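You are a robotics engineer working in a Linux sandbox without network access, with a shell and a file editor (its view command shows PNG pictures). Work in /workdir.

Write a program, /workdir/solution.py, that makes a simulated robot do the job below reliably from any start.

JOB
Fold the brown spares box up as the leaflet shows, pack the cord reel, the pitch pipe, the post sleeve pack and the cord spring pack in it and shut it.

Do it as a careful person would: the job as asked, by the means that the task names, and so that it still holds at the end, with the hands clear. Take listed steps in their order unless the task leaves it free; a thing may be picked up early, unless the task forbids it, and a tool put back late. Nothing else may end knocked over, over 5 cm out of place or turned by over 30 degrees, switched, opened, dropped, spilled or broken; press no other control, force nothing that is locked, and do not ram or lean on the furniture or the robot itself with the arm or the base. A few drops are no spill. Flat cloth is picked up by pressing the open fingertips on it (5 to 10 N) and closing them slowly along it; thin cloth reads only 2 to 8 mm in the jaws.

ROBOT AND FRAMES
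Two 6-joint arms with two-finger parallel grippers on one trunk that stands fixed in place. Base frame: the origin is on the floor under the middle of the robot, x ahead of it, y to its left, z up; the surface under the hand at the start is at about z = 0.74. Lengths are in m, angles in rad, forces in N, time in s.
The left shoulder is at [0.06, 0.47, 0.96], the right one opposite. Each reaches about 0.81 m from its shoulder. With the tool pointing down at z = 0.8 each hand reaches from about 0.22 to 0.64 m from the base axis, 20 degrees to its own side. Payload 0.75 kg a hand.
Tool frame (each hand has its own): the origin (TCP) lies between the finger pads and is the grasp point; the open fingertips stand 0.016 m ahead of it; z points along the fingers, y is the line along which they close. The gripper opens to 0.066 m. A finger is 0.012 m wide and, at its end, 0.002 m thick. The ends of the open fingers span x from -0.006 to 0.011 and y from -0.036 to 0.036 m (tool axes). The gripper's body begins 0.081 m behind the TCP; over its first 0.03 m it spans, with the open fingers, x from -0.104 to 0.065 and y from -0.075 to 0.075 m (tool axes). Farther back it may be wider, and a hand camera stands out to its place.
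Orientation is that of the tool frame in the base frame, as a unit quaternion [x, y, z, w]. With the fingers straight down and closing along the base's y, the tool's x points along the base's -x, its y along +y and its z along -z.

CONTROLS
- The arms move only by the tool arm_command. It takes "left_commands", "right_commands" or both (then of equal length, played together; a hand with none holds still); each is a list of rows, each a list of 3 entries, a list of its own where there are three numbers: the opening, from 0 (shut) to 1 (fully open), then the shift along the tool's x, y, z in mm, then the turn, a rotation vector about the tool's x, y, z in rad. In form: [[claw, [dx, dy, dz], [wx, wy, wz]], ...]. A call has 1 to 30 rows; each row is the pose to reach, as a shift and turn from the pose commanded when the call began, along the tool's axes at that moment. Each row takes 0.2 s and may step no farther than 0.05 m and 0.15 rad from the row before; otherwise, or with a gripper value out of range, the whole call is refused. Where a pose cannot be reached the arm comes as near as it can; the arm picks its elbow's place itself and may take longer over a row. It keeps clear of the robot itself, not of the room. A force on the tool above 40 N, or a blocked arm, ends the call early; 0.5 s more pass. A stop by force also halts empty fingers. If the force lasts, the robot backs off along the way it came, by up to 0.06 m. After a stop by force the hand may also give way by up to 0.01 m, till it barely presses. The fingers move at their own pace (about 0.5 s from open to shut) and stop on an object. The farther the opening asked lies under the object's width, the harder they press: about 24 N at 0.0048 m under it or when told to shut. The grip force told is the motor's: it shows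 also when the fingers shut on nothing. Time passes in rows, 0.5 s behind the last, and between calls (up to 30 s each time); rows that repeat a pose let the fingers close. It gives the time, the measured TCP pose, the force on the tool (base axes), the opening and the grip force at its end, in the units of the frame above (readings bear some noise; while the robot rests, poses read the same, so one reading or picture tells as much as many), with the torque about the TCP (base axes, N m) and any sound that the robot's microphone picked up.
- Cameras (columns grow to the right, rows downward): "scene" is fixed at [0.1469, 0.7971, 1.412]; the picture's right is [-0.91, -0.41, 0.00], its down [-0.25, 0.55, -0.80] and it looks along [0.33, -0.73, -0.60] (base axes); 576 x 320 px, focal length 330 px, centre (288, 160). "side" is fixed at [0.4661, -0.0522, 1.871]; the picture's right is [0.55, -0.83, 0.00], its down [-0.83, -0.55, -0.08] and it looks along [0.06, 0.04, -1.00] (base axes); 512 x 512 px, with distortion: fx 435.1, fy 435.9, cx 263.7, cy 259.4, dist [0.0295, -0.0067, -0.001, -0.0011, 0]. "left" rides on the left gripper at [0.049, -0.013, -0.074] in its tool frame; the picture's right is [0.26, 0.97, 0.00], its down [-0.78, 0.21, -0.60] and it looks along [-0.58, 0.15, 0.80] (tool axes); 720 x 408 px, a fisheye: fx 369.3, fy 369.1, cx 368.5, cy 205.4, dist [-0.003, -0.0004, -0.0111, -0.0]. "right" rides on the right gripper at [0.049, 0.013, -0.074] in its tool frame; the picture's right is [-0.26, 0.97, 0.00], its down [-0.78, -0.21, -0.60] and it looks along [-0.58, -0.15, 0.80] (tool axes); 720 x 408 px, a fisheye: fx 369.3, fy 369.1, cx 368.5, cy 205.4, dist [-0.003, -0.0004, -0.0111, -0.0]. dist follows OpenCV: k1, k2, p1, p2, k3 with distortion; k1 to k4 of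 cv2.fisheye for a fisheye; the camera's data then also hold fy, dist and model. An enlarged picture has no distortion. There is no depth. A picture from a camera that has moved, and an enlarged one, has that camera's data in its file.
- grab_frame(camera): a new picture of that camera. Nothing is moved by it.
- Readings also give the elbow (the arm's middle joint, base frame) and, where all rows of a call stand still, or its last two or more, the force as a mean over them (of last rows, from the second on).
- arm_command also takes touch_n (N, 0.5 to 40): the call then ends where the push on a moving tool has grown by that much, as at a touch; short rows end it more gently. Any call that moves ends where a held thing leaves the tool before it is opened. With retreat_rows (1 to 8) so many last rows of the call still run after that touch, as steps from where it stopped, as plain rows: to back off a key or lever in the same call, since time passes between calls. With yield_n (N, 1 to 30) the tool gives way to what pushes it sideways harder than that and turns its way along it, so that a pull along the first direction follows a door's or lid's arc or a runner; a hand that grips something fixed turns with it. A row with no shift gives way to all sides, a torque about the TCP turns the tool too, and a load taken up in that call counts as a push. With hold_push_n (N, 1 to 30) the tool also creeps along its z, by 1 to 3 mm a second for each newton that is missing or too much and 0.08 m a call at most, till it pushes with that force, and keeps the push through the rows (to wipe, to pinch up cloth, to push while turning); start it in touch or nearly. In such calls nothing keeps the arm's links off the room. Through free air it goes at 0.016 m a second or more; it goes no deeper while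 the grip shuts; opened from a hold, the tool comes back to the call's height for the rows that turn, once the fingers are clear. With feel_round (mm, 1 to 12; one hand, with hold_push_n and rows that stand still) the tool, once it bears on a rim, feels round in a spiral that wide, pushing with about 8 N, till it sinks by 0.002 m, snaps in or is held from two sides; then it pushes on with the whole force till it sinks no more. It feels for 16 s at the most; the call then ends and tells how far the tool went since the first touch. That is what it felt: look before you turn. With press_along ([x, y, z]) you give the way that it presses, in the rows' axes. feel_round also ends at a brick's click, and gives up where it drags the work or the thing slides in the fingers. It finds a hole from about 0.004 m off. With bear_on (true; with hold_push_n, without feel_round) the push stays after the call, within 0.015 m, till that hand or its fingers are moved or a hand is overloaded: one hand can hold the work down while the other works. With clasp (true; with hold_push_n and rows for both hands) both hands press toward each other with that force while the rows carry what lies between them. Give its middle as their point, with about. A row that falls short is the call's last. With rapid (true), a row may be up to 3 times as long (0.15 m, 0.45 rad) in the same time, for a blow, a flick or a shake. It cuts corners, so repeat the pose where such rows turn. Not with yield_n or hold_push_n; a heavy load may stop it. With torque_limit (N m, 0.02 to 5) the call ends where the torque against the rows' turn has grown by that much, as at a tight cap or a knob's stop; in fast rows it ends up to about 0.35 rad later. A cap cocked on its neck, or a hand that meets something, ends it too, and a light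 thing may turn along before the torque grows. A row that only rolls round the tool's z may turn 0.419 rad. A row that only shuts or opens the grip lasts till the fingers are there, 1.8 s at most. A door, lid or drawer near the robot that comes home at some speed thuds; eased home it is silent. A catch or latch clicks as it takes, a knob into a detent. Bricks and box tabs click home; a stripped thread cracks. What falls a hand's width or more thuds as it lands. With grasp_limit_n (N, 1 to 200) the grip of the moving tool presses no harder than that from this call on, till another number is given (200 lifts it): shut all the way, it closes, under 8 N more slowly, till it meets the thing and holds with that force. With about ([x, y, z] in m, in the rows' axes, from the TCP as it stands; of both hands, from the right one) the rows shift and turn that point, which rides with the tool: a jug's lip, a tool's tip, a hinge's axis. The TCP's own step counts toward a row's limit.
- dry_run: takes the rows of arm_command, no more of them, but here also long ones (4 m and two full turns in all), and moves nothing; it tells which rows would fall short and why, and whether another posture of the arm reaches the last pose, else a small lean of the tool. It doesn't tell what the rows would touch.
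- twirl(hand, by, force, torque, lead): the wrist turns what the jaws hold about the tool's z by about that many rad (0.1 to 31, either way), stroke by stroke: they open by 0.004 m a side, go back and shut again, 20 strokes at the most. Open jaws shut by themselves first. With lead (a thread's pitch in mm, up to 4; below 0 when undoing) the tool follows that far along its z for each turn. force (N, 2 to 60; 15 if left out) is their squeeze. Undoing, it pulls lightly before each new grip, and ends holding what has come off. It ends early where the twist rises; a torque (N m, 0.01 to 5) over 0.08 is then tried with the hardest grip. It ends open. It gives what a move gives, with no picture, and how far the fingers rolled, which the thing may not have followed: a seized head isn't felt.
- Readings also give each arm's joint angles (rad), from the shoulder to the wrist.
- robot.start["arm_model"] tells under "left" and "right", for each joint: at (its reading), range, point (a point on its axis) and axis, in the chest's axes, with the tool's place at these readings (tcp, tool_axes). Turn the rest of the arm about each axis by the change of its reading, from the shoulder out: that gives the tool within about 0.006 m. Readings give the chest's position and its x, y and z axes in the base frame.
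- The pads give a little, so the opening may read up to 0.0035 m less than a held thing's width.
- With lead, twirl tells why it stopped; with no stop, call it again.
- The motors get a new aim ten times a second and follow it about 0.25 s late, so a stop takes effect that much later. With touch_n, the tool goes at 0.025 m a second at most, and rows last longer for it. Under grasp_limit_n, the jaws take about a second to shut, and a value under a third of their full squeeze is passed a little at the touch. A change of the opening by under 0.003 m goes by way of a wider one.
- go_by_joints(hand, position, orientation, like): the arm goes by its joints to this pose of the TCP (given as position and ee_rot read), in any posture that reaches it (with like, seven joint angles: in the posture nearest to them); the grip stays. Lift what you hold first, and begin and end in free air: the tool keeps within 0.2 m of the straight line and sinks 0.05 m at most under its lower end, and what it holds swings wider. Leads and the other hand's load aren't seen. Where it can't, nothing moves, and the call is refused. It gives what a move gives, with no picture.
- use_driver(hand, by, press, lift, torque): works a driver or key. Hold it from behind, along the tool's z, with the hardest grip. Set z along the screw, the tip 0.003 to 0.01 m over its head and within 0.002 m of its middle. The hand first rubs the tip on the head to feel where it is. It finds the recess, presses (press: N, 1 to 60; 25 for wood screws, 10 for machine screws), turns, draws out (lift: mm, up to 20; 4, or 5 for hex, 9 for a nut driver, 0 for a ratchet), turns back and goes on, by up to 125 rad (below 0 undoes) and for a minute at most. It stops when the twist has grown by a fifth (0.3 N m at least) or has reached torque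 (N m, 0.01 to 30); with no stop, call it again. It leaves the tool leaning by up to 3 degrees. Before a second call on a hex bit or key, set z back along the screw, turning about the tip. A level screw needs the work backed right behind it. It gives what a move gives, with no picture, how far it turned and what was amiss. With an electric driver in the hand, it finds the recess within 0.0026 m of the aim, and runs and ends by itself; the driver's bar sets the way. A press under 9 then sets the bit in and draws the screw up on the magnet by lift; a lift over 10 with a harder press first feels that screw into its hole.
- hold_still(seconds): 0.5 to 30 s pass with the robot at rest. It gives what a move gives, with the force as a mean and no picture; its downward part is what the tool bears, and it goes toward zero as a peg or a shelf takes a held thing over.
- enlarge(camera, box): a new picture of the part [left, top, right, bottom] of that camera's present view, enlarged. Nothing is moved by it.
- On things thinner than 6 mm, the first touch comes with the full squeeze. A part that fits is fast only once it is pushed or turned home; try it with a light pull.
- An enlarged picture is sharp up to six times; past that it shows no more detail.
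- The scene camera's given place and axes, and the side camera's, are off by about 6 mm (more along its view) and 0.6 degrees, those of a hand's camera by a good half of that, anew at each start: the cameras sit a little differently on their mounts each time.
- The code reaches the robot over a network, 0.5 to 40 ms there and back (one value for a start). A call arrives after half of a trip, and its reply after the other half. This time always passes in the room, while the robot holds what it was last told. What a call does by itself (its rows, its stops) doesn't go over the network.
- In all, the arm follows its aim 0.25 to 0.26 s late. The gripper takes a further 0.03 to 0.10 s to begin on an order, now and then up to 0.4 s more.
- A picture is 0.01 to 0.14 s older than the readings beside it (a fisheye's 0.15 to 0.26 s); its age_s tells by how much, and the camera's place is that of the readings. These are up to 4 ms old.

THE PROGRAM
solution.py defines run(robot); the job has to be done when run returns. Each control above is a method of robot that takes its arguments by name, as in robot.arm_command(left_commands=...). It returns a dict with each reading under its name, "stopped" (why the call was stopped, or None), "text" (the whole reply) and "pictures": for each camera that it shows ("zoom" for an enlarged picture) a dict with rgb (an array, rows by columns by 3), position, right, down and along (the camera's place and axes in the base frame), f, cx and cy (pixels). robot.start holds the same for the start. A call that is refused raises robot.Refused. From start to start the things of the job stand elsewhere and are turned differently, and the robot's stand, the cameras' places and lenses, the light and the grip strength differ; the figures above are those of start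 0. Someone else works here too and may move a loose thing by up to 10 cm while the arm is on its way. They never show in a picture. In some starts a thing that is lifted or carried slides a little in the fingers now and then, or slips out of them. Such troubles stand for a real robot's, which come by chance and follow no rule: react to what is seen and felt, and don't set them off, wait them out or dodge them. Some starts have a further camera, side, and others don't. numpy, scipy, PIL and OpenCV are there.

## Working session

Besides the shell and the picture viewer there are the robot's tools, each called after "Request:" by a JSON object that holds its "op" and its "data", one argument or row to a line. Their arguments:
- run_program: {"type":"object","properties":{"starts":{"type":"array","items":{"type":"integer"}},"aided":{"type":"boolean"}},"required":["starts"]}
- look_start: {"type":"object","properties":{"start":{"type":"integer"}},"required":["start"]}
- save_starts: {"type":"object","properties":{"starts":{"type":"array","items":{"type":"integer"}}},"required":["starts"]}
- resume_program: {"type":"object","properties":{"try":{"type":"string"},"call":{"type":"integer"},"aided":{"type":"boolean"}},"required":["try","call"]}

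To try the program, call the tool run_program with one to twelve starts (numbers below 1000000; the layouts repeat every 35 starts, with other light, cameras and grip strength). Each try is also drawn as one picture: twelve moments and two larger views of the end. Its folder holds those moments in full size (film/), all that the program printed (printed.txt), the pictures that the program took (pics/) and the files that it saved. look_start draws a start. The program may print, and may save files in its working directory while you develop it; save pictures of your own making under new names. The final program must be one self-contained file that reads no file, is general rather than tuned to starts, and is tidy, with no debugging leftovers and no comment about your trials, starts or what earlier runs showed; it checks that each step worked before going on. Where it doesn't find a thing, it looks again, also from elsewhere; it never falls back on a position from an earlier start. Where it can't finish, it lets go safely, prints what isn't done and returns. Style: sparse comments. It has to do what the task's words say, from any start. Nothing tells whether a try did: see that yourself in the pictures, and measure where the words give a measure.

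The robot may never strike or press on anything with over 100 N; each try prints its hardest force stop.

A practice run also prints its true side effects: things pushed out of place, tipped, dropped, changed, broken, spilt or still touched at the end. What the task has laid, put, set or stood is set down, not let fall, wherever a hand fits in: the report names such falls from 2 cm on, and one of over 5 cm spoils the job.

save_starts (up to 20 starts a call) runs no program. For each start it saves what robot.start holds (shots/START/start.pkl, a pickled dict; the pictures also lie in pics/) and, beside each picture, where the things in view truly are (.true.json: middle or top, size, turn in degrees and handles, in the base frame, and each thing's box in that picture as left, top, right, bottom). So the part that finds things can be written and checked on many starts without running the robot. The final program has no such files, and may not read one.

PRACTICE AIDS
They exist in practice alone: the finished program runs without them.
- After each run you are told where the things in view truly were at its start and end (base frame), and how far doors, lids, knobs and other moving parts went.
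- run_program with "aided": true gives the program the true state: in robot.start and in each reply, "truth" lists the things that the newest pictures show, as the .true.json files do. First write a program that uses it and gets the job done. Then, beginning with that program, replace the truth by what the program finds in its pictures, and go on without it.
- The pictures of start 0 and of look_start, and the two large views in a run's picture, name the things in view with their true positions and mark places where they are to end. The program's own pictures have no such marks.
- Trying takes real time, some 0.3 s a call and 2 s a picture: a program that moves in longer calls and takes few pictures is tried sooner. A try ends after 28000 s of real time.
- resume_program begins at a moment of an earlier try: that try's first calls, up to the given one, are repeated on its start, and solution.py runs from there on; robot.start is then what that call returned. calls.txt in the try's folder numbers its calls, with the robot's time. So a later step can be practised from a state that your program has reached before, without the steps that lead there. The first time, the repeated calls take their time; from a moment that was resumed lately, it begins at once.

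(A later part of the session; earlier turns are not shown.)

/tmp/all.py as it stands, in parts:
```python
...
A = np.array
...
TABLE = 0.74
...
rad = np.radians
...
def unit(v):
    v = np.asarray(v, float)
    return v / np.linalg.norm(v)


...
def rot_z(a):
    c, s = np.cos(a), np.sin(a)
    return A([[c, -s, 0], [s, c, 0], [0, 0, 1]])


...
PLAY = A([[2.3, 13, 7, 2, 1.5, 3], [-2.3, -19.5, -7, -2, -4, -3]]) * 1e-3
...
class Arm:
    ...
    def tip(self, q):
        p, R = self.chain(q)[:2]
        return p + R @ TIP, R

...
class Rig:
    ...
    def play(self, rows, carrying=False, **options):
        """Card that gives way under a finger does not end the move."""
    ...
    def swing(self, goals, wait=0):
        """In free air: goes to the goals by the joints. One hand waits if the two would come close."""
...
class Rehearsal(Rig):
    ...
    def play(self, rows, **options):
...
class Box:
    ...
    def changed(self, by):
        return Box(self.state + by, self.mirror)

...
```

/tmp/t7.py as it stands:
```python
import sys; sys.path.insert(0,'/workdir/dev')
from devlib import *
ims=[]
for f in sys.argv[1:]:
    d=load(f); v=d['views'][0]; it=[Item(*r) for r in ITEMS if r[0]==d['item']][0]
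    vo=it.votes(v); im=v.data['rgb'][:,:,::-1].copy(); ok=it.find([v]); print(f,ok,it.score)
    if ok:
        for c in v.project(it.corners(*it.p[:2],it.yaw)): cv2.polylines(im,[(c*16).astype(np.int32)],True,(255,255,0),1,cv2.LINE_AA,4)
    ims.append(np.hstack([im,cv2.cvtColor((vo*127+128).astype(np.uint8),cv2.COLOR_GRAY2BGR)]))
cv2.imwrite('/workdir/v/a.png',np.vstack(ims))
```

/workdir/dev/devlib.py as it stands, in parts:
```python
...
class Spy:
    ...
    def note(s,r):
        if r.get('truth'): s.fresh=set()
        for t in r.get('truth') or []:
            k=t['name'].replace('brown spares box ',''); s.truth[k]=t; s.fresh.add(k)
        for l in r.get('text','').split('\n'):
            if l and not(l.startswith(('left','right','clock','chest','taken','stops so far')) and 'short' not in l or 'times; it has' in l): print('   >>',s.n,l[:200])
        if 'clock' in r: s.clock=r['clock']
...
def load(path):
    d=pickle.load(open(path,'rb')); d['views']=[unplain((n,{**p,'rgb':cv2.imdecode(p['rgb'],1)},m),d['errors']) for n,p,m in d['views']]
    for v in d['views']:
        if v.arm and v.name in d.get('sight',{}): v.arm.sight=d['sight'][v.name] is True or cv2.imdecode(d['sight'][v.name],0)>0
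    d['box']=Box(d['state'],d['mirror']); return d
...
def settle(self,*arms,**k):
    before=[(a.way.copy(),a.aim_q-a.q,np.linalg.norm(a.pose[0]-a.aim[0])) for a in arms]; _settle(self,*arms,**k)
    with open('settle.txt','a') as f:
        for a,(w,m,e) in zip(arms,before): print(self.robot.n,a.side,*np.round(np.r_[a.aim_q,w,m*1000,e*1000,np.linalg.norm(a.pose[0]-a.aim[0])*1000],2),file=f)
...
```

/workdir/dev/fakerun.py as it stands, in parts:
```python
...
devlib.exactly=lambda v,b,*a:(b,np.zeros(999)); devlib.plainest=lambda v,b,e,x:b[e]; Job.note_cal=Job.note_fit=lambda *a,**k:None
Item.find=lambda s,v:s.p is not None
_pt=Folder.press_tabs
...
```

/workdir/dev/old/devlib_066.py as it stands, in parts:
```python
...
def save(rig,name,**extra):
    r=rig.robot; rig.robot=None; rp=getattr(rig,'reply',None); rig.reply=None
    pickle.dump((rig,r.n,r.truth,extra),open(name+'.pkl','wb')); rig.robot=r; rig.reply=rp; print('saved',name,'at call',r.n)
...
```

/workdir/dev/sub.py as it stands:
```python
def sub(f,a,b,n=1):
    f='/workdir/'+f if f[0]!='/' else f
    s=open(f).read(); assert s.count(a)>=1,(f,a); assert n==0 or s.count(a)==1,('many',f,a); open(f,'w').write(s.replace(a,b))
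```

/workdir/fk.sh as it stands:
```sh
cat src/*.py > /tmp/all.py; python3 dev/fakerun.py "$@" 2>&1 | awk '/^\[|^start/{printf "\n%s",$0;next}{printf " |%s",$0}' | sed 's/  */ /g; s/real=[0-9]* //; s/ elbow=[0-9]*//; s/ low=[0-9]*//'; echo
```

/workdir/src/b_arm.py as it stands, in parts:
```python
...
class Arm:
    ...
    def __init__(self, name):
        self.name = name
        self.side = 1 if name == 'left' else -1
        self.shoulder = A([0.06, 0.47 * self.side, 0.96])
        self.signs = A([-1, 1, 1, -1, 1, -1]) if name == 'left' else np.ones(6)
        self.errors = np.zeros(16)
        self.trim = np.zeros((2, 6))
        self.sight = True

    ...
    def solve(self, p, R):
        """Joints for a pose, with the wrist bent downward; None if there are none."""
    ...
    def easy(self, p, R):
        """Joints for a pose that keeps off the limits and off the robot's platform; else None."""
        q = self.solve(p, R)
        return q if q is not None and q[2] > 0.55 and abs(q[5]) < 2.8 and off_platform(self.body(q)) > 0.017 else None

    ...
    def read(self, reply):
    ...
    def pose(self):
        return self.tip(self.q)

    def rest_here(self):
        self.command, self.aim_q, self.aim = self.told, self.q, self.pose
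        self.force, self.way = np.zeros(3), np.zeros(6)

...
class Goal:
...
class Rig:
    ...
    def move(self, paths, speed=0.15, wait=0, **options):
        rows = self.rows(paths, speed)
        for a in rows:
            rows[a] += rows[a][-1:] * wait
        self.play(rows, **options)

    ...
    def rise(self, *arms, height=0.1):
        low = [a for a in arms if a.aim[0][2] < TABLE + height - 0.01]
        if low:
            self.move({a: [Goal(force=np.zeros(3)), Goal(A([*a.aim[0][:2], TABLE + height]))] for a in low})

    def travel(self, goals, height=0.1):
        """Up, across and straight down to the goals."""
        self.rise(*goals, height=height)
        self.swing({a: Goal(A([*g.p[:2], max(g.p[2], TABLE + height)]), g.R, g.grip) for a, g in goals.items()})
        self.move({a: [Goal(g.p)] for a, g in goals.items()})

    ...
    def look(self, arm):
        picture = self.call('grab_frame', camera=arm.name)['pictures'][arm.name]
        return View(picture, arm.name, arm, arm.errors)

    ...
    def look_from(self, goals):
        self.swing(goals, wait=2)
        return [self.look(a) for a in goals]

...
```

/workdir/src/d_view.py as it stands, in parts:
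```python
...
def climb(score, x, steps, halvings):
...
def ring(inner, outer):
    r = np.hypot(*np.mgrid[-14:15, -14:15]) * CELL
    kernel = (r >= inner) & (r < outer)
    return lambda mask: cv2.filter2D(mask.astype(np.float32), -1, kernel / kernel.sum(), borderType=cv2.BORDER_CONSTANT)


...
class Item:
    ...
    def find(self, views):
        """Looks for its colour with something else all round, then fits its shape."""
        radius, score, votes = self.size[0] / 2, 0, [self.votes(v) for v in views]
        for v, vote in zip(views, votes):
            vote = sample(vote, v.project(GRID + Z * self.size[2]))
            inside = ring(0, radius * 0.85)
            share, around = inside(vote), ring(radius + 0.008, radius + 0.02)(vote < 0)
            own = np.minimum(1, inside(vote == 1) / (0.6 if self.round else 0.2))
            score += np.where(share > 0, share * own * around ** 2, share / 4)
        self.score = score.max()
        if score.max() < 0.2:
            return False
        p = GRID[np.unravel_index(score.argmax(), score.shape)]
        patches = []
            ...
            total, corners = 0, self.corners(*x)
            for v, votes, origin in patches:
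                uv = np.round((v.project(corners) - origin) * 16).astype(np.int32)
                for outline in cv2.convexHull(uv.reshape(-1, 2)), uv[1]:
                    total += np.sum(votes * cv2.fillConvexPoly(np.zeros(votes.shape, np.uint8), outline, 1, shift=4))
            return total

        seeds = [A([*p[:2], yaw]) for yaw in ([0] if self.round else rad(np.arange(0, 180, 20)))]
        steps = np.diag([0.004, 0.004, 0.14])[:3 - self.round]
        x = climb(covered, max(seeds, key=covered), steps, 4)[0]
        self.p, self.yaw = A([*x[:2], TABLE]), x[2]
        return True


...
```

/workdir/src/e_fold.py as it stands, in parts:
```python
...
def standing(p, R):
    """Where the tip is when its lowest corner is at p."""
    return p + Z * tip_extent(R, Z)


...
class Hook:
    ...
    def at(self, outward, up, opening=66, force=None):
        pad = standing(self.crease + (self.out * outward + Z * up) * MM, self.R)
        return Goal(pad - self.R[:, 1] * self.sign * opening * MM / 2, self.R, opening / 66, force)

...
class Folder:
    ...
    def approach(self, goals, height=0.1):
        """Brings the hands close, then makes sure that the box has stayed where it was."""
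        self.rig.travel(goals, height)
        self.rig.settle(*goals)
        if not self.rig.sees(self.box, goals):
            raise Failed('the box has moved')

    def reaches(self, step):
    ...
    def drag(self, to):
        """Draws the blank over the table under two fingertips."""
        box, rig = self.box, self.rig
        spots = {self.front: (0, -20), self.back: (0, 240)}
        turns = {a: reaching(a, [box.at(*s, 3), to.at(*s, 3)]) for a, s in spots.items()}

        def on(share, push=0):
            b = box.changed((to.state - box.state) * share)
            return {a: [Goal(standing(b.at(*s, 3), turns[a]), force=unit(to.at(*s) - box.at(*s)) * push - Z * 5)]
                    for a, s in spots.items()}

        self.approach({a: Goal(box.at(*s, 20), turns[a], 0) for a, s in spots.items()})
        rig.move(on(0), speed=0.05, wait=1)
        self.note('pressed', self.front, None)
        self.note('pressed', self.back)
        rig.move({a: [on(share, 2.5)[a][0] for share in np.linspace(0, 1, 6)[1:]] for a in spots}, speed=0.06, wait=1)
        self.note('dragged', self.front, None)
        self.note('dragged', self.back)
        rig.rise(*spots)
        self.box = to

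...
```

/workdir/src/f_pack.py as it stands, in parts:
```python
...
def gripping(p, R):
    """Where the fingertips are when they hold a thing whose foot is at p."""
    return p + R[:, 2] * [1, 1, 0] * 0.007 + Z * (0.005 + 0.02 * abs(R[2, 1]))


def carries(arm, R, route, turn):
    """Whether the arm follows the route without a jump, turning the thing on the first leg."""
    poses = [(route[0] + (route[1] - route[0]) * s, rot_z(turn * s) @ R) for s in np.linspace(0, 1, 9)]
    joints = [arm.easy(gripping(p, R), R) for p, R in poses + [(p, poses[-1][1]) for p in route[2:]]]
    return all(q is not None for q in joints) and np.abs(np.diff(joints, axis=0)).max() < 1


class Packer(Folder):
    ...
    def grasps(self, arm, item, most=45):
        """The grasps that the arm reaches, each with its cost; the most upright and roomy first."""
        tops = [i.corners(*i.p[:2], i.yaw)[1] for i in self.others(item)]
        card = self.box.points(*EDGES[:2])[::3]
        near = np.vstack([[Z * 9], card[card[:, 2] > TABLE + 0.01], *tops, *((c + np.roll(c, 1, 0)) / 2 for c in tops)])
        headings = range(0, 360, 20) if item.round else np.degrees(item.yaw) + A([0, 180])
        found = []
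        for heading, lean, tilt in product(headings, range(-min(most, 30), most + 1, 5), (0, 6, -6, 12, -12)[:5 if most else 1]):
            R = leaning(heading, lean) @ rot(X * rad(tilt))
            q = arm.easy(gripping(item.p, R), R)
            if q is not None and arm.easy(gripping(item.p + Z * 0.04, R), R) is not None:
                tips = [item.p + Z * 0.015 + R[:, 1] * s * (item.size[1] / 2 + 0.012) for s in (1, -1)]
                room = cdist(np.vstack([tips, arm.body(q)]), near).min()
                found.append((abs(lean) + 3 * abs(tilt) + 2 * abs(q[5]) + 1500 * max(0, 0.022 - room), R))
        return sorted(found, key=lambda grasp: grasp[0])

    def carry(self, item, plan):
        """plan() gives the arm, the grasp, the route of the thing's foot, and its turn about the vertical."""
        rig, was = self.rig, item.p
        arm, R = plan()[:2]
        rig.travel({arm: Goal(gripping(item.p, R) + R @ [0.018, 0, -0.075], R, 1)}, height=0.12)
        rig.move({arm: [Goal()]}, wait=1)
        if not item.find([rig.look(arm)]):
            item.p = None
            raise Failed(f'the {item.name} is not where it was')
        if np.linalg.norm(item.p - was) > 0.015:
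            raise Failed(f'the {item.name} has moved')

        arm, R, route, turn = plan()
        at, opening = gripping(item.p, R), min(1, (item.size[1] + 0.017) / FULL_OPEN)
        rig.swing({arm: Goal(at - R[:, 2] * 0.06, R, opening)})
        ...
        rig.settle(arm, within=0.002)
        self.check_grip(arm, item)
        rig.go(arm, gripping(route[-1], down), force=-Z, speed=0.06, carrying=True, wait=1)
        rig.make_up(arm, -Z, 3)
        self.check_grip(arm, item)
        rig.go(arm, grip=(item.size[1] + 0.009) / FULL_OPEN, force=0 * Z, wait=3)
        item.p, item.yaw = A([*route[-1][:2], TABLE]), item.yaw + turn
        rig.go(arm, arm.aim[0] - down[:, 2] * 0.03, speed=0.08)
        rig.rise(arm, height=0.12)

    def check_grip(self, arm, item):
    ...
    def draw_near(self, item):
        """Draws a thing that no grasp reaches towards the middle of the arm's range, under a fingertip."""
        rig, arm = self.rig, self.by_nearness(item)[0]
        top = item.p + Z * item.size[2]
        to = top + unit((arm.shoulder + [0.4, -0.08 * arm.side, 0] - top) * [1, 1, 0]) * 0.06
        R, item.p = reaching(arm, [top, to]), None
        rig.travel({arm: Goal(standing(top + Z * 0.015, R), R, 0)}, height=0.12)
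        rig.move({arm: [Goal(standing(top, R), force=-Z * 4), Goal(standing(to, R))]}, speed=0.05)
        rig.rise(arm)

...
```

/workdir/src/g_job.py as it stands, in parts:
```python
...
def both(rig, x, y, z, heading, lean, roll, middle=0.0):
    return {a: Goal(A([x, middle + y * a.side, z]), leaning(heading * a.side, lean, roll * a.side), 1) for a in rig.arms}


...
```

```bash
cd /workdir; cat > /tmp/e.py <<'E'
import sys; sys.path.insert(0,'/workdir/dev')
from sub import sub
sub('src/d_view.py',"inside = ring(0, radius * 0.85)","inside = ring(0, 0.85 * self.size[1] / 2 + 0.002 * (not self.round))")
sub('src/d_view.py',"""        steps = np.diag([0.004, 0.004, 0.14])[:3 - self.round]
        x = climb(covered, max(seeds, key=covered), steps, 4)[0]
""","""        x = max(seeds, key=covered)
        steps = [rot_z(x[2] + a)[:, 0] * 0.004 for a in rad([0, 90, 45, 135])] + [Z * 0.14] * (not self.round)
        x = climb(covered, x, A(steps), 4)[0]
""")
# rise to a reachable point
sub('src/b_arm.py',"""            self.move({a: [Goal(force=np.zeros(3)), Goal(A([*a.aim[0][:2], TABLE + height]))] for a in low})
""","""            self.move({a: [Goal(force=np.zeros(3)), Goal(a.above(height))] for a in low})
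""")
sub('src/b_arm.py',"""    def rest_here(self):""","""    def above(self, height):
        \"\"\"The place at that height over the tip, or the nearest that the arm reaches.\"\"\"
        up = A([*self.aim[0][:2], TABLE + height])
        inward = unit((self.home - up) * [1, 1, 0])
        return next((p for p in up + np.outer(np.arange(0, 0.11, 0.02), inward) if self.solve(p, self.aim[1]) is not None), up)

    def rest_here(self):""")
sub('src/b_arm.py',"""        self.signs = A(""","""        self.home = A([0.46, 0.39 * self.side, TABLE])
        self.signs = A(""")
sub('src/f_pack.py',"unit((arm.shoulder + [0.4, -0.08 * arm.side, 0] - top) * [1, 1, 0])","unit((arm.home - top) * [1, 1, 0])")
sub('src/f_pack.py',"""            if q is not None and arm.easy(gripping(item.p + Z * 0.04, R), R) is not None:""",
"""            if q is not None and all(arm.easy(p, R) is not None for p in (gripping(item.p + Z * 0.04, R), looking(item.p, R))):""")
sub('src/f_pack.py',"""def carries(arm""","""def looking(p, R):
    return gripping(p, R) + R @ [0.018, 0, -0.085]


def carries(arm""")
sub('src/f_pack.py',"""        rig.travel({arm: Goal(gripping(item.p, R) + R @ [0.018, 0, -0.075], R, 1)}, height=0.12)
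        rig.move({arm: [Goal()]}, wait=1)
        if not item.find([rig.look(arm)]):""","""        rig.rise(arm, height=0.12)
        if not item.find(rig.look_from({arm: Goal(looking(item.p, R), R, 1)})):""")
old=open('/workdir/src/e_fold.py').read()
a=old.index("        def on(share, push=0):"); b=old.index("        rig.rise(*spots)")
new='''        pull = {a: unit(to.at(*s) - box.at(*s)) * 2.5 for a, s in spots.items()}
        far = max(np.linalg.norm(to.at(*s) - box.at(*s)) for s in spots.values())

        def on(share):
            b = box.changed((to.state - box.state) * share)
            return {a: [Goal(standing(b.at(*s, 3), turns[a]), force=pull[a] * (share > 0) - Z * 4.5)] for a, s in spots.items()}

        self.approach({a: Goal(box.at(*s, 20), turns[a], 0) for a, s in spots.items()})
        rig.move(on(0), speed=0.05, wait=1)
        self.note('pressed', self.front, None)
        self.note('pressed', self.back)
        for gone in [d for d in (0.006, 0.016, *np.arange(0.035, far, 0.03)) if d < far - 0.004] + [far, far]:
            rig.move(on(gone / far), speed=0.05)
            self.note('dragged', self.front, None)
            self.note('dragged', self.back, None)
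            for a in spots:
                pull[a] += np.clip((a.aim[0] - a.pose[0]) * [500, 500, 0], -2.5, 2.5)
'''
open('/workdir/src/e_fold.py','w').write(old[:a]+new+old[b:])
sub('dev/fakerun.py',"Item.find=lambda","devlib.past_fingers=lambda v:True; Rig.look=Rig.overview=lambda s,*a:type('V',(),dict(arm=None))\nItem.find=lambda")
E
python3 /tmp/e.py; python3 /tmp/t7.py runs/071_start0/item_0114.pk runs/071_start30/item_0070.pk runs/071_start30/item_0036.pk; cat /tmp/t6.py; python3 /tmp/t6.py runs/071_start*/cal_0031.pk; ./fk.sh 0 | cut -c1-250
```

```text
runs/071_start0/item_0114.pk True 0.43126953
runs/071_start30/item_0070.pk True 0.49472758
runs/071_start30/item_0036.pk True 0.9779012
import sys; sys.path.insert(0,'/workdir/dev')
from devlib import *
for f in sys.argv[1:]:
    d=load(f); V=d['views']
    if 'sight' not in d:
        for n in 'left','right':
            m=past_fingers([v for v in load('/workdir/runs/069_start5/cal_0031.pk')['views'] if v.name==n])
            for v in V:
                if v.name==n: v.arm.sight=m
    for W in [V,V[:8]] if len(V)>15 else [V]:
        o=[]
        for spec in ITEMS:
            if d.get('item',spec[0])!=spec[0]: continue
            i=Item(*spec); T=d['items'][i.name]; t=time.time(); ok=i.find(W)
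            o.append(r1(np.r_[(i.p-T['centre'])[:2]*1000,[] if i.round else np.degrees(wrap(2*(i.yaw-rad(T['yaw'])))/2)],0) if ok and T else '-' if not ok else '?')
        print(f[-26:],len(W),*o,round(time.time()-t,1))
uns/071_start0/cal_0031.pk 21 [-6.0 3.0] [-8.0 8.0] [2.0 7.0 0.0] [-1.0 11.0 1.0] 3.9
uns/071_start0/cal_0031.pk 8 [-6.0 4.0] [-8.0 9.0] [2.0 6.0 1.0] [-1.0 9.0 1.0] 0.7
ns/071_start18/cal_0031.pk 21 [-8.0 6.0] [-6.0 2.0] [7.0 2.0 2.0] [7.0 6.0 0.0] 2.3
ns/071_start18/cal_0031.pk 8 [-8.0 4.0] [-6.0 2.0] [6.0 1.0 2.0] [7.0 5.0 0.0] 0.7
ns/071_start19/cal_0031.pk 21 [6.0 -5.0] [4.0 -6.0] [-5.0 -2.0 3.0] [2.0 -2.0 -1.0] 1.9
ns/071_start19/cal_0031.pk 8 [6.0 -4.0] [3.0 -5.0] [-5.0 -3.0 2.0] [1.0 -2.0 0.0] 0.8
ns/071_start30/cal_0031.pk 21 [3.0 -6.0] [-2.0 -4.0] [-11.0 -6.0 0.0] [-10.0 -2.0 -1.0] 1.8
ns/071_start30/cal_0031.pk 8 [3.0 -6.0] [-2.0 -4.0] [-11.0 -6.0 0.0] [-9.0 -3.0 -1.0] 0.7

start 0 | handsS=90 plat=89 -foot=-447 q4=48 box=99
[10] t=33 setting the pitch pipe aside | pitch pipe [0.64 0.28] -> [0.57 0.32] lean 10 tilt 0 turn 1 | hands=144 plat=148 -foot=-675 q4=77 box=95 handsS=160
[22] t=48 setting the cord spring pack aside | cord spring pack [0.67 -0.34] -> [0.58 -0.37] lean 10 tilt 0 turn -1 | hands=999 plat=148 -foot=-702 q4=83 box=107 handsS=999
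[34] t=64 moving the box into reach | handsS=54 plat=89 -foot=-543 q4=48 box=97 hands=106
[51] t=101 lifting the far side | handsS=53 plat=150 -foot=-598 q4=27 box=85 hands=99
[64] t=123 lifting the near side | handsS=44 plat=19 -foot=-395 q4=45 box=91 hands=45
[77] t=145 folding the far side up | handsS=44 plat=127 -foot=-584 q4=53 box=43 hands=39
[86] t=168 folding the near side up | handsS=56 plat=19 -foot=-493 q4=63 box=52 hands=45
[95] t=191 folding the far front ear in | handsS=50 plat=158 -foot=-538 q4=59 box=60 hands=49
[105] t=216 folding the near front ear in | handsS=45 plat=55 -foot=-458 q4=38 box=57 hands=76
[117] t=249 rolling the front wall over | handsS=29 plat=216 -foot=-545 q4=70 box=49 hands=30
[137] t=284 pressing the tabs home | handsS=62 plat=164 -foot=-417 q4=108 box=48 hands=106
[144] t=294 folding the far back ear in | handsS=42 plat=154 -foot=-555 q4=64 box=60 hands=41
[157] t=333 folding the near back ear in | handsS=66 plat=64 -foot=-445 q4=45 box=57 hands=41
[170] t=371 raising the back wall | handsS=68 plat=219 -foot=-551 q4=55 box=51 hands=69
[192] t=425 moving the box into reach | handsS=166 plat=214 -foot=-532 q4=88 box=51 hands=999
[201] t=438 folding the far wing in | handsS=105 plat=148 -foot=-509 q4=80 box=51 hands=47
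[219] t=476 folding the near wing in | handsS=110 plat=55 -foot=-508 q4=77 box=51 hands=79
[238] t=517 folding the flap in | handsS=102 plat=52 -foot=-508 q4=77 box=51 hands=94
[255] t=547 moving the box into reach | handsS=94 plat=66 -foot=-508 q4=33 box=51 hands=999
[264] t=564 packing the cord reel | cord reel [0.33 0.4] -> [0.42 0.04] lean 0 tilt 0 turn -20 | handsS=70 plat=45 -foot=-443 q4=46 box=45 hands=91
[276] t=587 packing the pitch pipe | pitch pipe [0.57 0.32] -> [0.36 0.04] lean 0 tilt 0 turn -20 | handsS=74 plat=72 -foot=-595 q4=88 box=85 hands=80
[288] t=609 packing the post sleeve pack | post sleeve pack [0.29 -0.35] -> [0.42 -0.04] lean 0 tilt 0 turn 7 | handsS=60 plat=35 -foot=-452 q4=43 box=52 hands=92
[300] t=629 packing the cord spring pack | cord spring pack [0.58 -0.37] -> [0.36 -0.04] lean 0 tilt 0 turn -68 | handsS=81 plat=102 -foot=-638 q4=88 box=76 hands=82
[314] t=658 moving the box into reach | handsS=92 plat=66 -foot=-508 q4=33 box=51 hands=141
[323] t=676 shutting the lid | handsS=42 plat=57 -foot=-475 q4=52 box=48 hands=85
[350] t=725 END
```

```bash
cd /workdir; python3 - <<'E'
import numpy as np,glob
np.set_printoptions(precision=1,suppress=True,linewidth=200)
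for f in sorted(glob.glob('runs/07*/settle.txt')):
    D=np.loadtxt(f,ndmin=2); print(f)
    for r in D: print(int(r[0]),int(r[1]),r[8:14].round().astype(int),r[14:20],r[20:])
E
```

```text
runs/071_start0/settle.txt
41 1 [ 1  1 -1 -1 -1  1] [ -1.  -16.1  16.4  17.3 -12.2  -3. ] [5.7 2.4]
45 1 [ 1 -1  1  1 -1  1] [ 0.4  0.2  3.8  0.3 -0.8 -5.7] [1.7 1.7]
120 -1 [-1  1 -1  1 -1 -1] [ -0.9  -5.5 -33.3  -2.8  10.2  -3.4] [16.1  3.4]
125 -1 [ 1 -1  1 -1 -1  1] [ -1.7 -13.7   9.1   1.1 -16.5  -4.3] [5.7 1.6]
134 -1 [ 1  1  1  1 -1  0] [ -0.1  -9.8 -16.1  -5.5   2.8   1.7] [11.8  2. ]
134 1 [-1  1  1  1 -1  0] [  2.5 -19.2  -4.8  -0.   -1.5  -4.7] [12.9  3.4]
155 -1 [ 1  1  1  1 -1  0] [ -0.3 -15.6  -8.6  -4.4   0.3   2.7] [11.7  1.7]
155 1 [ 1  1  1  0 -1 -1] [ -2.9 -17.6  -6.8   0.7   0.9  -5.1] [12.4  1.4]
188 -1 [ 1  1  1  1 -1 -1] [  1.2 -13.5 -15.5  -1.2   5.5   4.8] [13.7  1.3]
188 1 [ 1  1  1 -1 -1  1] [ -1.5 -14.1  -0.7   2.1  -6.9  -1.6] [8.3 1.3]
runs/071_start18/settle.txt
53 1 [-1  1  1  1 -1  1] [ -1.6   1.7   4.9 -11.  -13.8   7.4] [2.5 1. ]
53 -1 [ 1  1  1 -1 -1  1] [ 1.4  6.2  2.  -0.2 -6.5  2.5] [3.  0.7]
86 1 [-1  1  1 -1 -1  1] [-2.  -1.  -2.4 -0.5 -2.8 -3.6] [2.4 2.8]
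86 -1 [-1  1  1 -1 -1  1] [-1.3  3.9 -0.5 -7.2 -2.4  7.5] [2.  0.5]
runs/071_start19/settle.txt
41 1 [ 0  1 -1  1 -1  0] [  0.8  -9.7   5.6  11.5 -14.2   0.2] [6.4 3.9]
48 1 [-1 -1  1 -1 -1  1] [  1.1   1.9   6.5  20.7  -0.1 -13.4] [5.4 2. ]
62 -1 [-1  1 -1 -1 -1  0] [ -1.1 -11.2   2.5 -16.8 -10.5   5.3] [8.7 6.5]
66 -1 [ 1 -1  1 -1 -1  1] [ 0.2  2.8 -2.4 -2.5  5.   7. ] [1.2 1.2]
runs/071_start30/settle.txt
38 1 [ 1  1  1  1 -1  1] [-1.8  3.1 -4.9  6.3  1.5 -8.4] [1.1 1.1]
43 1 [ 1  1 -1  1  1  0] [  2.    2.7 -16.2   1.7  14.1  -3. ] [3.9 1. ]
57 -1 [-1  1  1 -1 -1 -1] [  0.2  -4.3  -0.6 -15.6  -2.    8.3] [3.7 1.1]
62 -1 [-1  1 -1 -1  1  1] [-0.5 -2.8 -6.6 -3.7  7.3  5.4] [3.6 0.7]
75 -1 [-1  1 -1  1 -1 -1] [ -3.1  -8.8  11.9 -15.3  -3.4   0.8] [5.1 6.9]
81 -1 [-1 -1  1 -1 -1  1] [  1.5   7.  -13.8  -6.5  21.8   5. ] [3.7 1.5]
93 1 [-1  1  1  1 -1  1] [-2.8 -3.4  6.  -8.  -5.   0.2] [2.6 1.5]
93 -1 [ 1  1  1 -1 -1  1] [  0.7   6.5   3.8  -5.2 -10.4   0.4] [3.1 1.6]
107 1 [-1  1  1 -1 -1 -1] [ 0.3 -4.7  5.6 -1.  -8.4  9.7] [1.4 4.1]
107 -1 [-1  1  1  0 -1  1] [ 1.1  5.8 -3.8 -5.8  0.2 -2.7] [1.6 1. ]
```

```bash
cd /workdir; cat > solution.py <<'E'
import sys; sys.path.insert(0,'/workdir/dev')
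import devlib
from devlib import *
POSES=[(0.30,0.44,1.04,0,-5,15),(0.27,0.20,1.04,10,0,15),(0.415,0.17,1.0,-90,-5,15),(0.33,0.16,0.88,0,0,0),(0.45,0.20,0.86,-100,30,-25),(0.56,0.42,0.86,0,15,0),
 (0.32,0.42,0.86,0,0,0),(0.45,0.16,0.86,-30,0,100),(0.35,0.18,0.88,-90,45,0),(0.45,0.35,0.95,0,0,-60),(0.52,0.2,0.87,-50,20,0),(0.30,0.25,0.86,-40,10,20)]
def run(robot):
    devlib.PLAY[:]=0
    rig=Rig(robot); D=[]
    def rec(kind,prev):
        for a in rig.arms: D.append(np.r_[kind,a.side,a.aim_q,a.aim_q-prev[a],a.motors-a.aim_q,a.load(a.motors)+[7,3.5,0,0],a.felt])
    for pose in POSES:
        prev={a:a.aim_q for a in rig.arms}; rig.swing(both(rig,*pose)); rec(0,prev)
        for d in 0.05,-0.1,0.1:
            prev={a:a.aim_q for a in rig.arms}; s=A([1,1,-1,1,1,1])*d
            rig.play({a:[(*a.tip(q),1,np.zeros(3),q) for q in np.linspace(a.aim_q,a.aim_q+s,6)[1:]] for a in rig.arms}); rec(1,prev)
    np.save('fr.npy',A(D))
E
```

```text
(no output)
```

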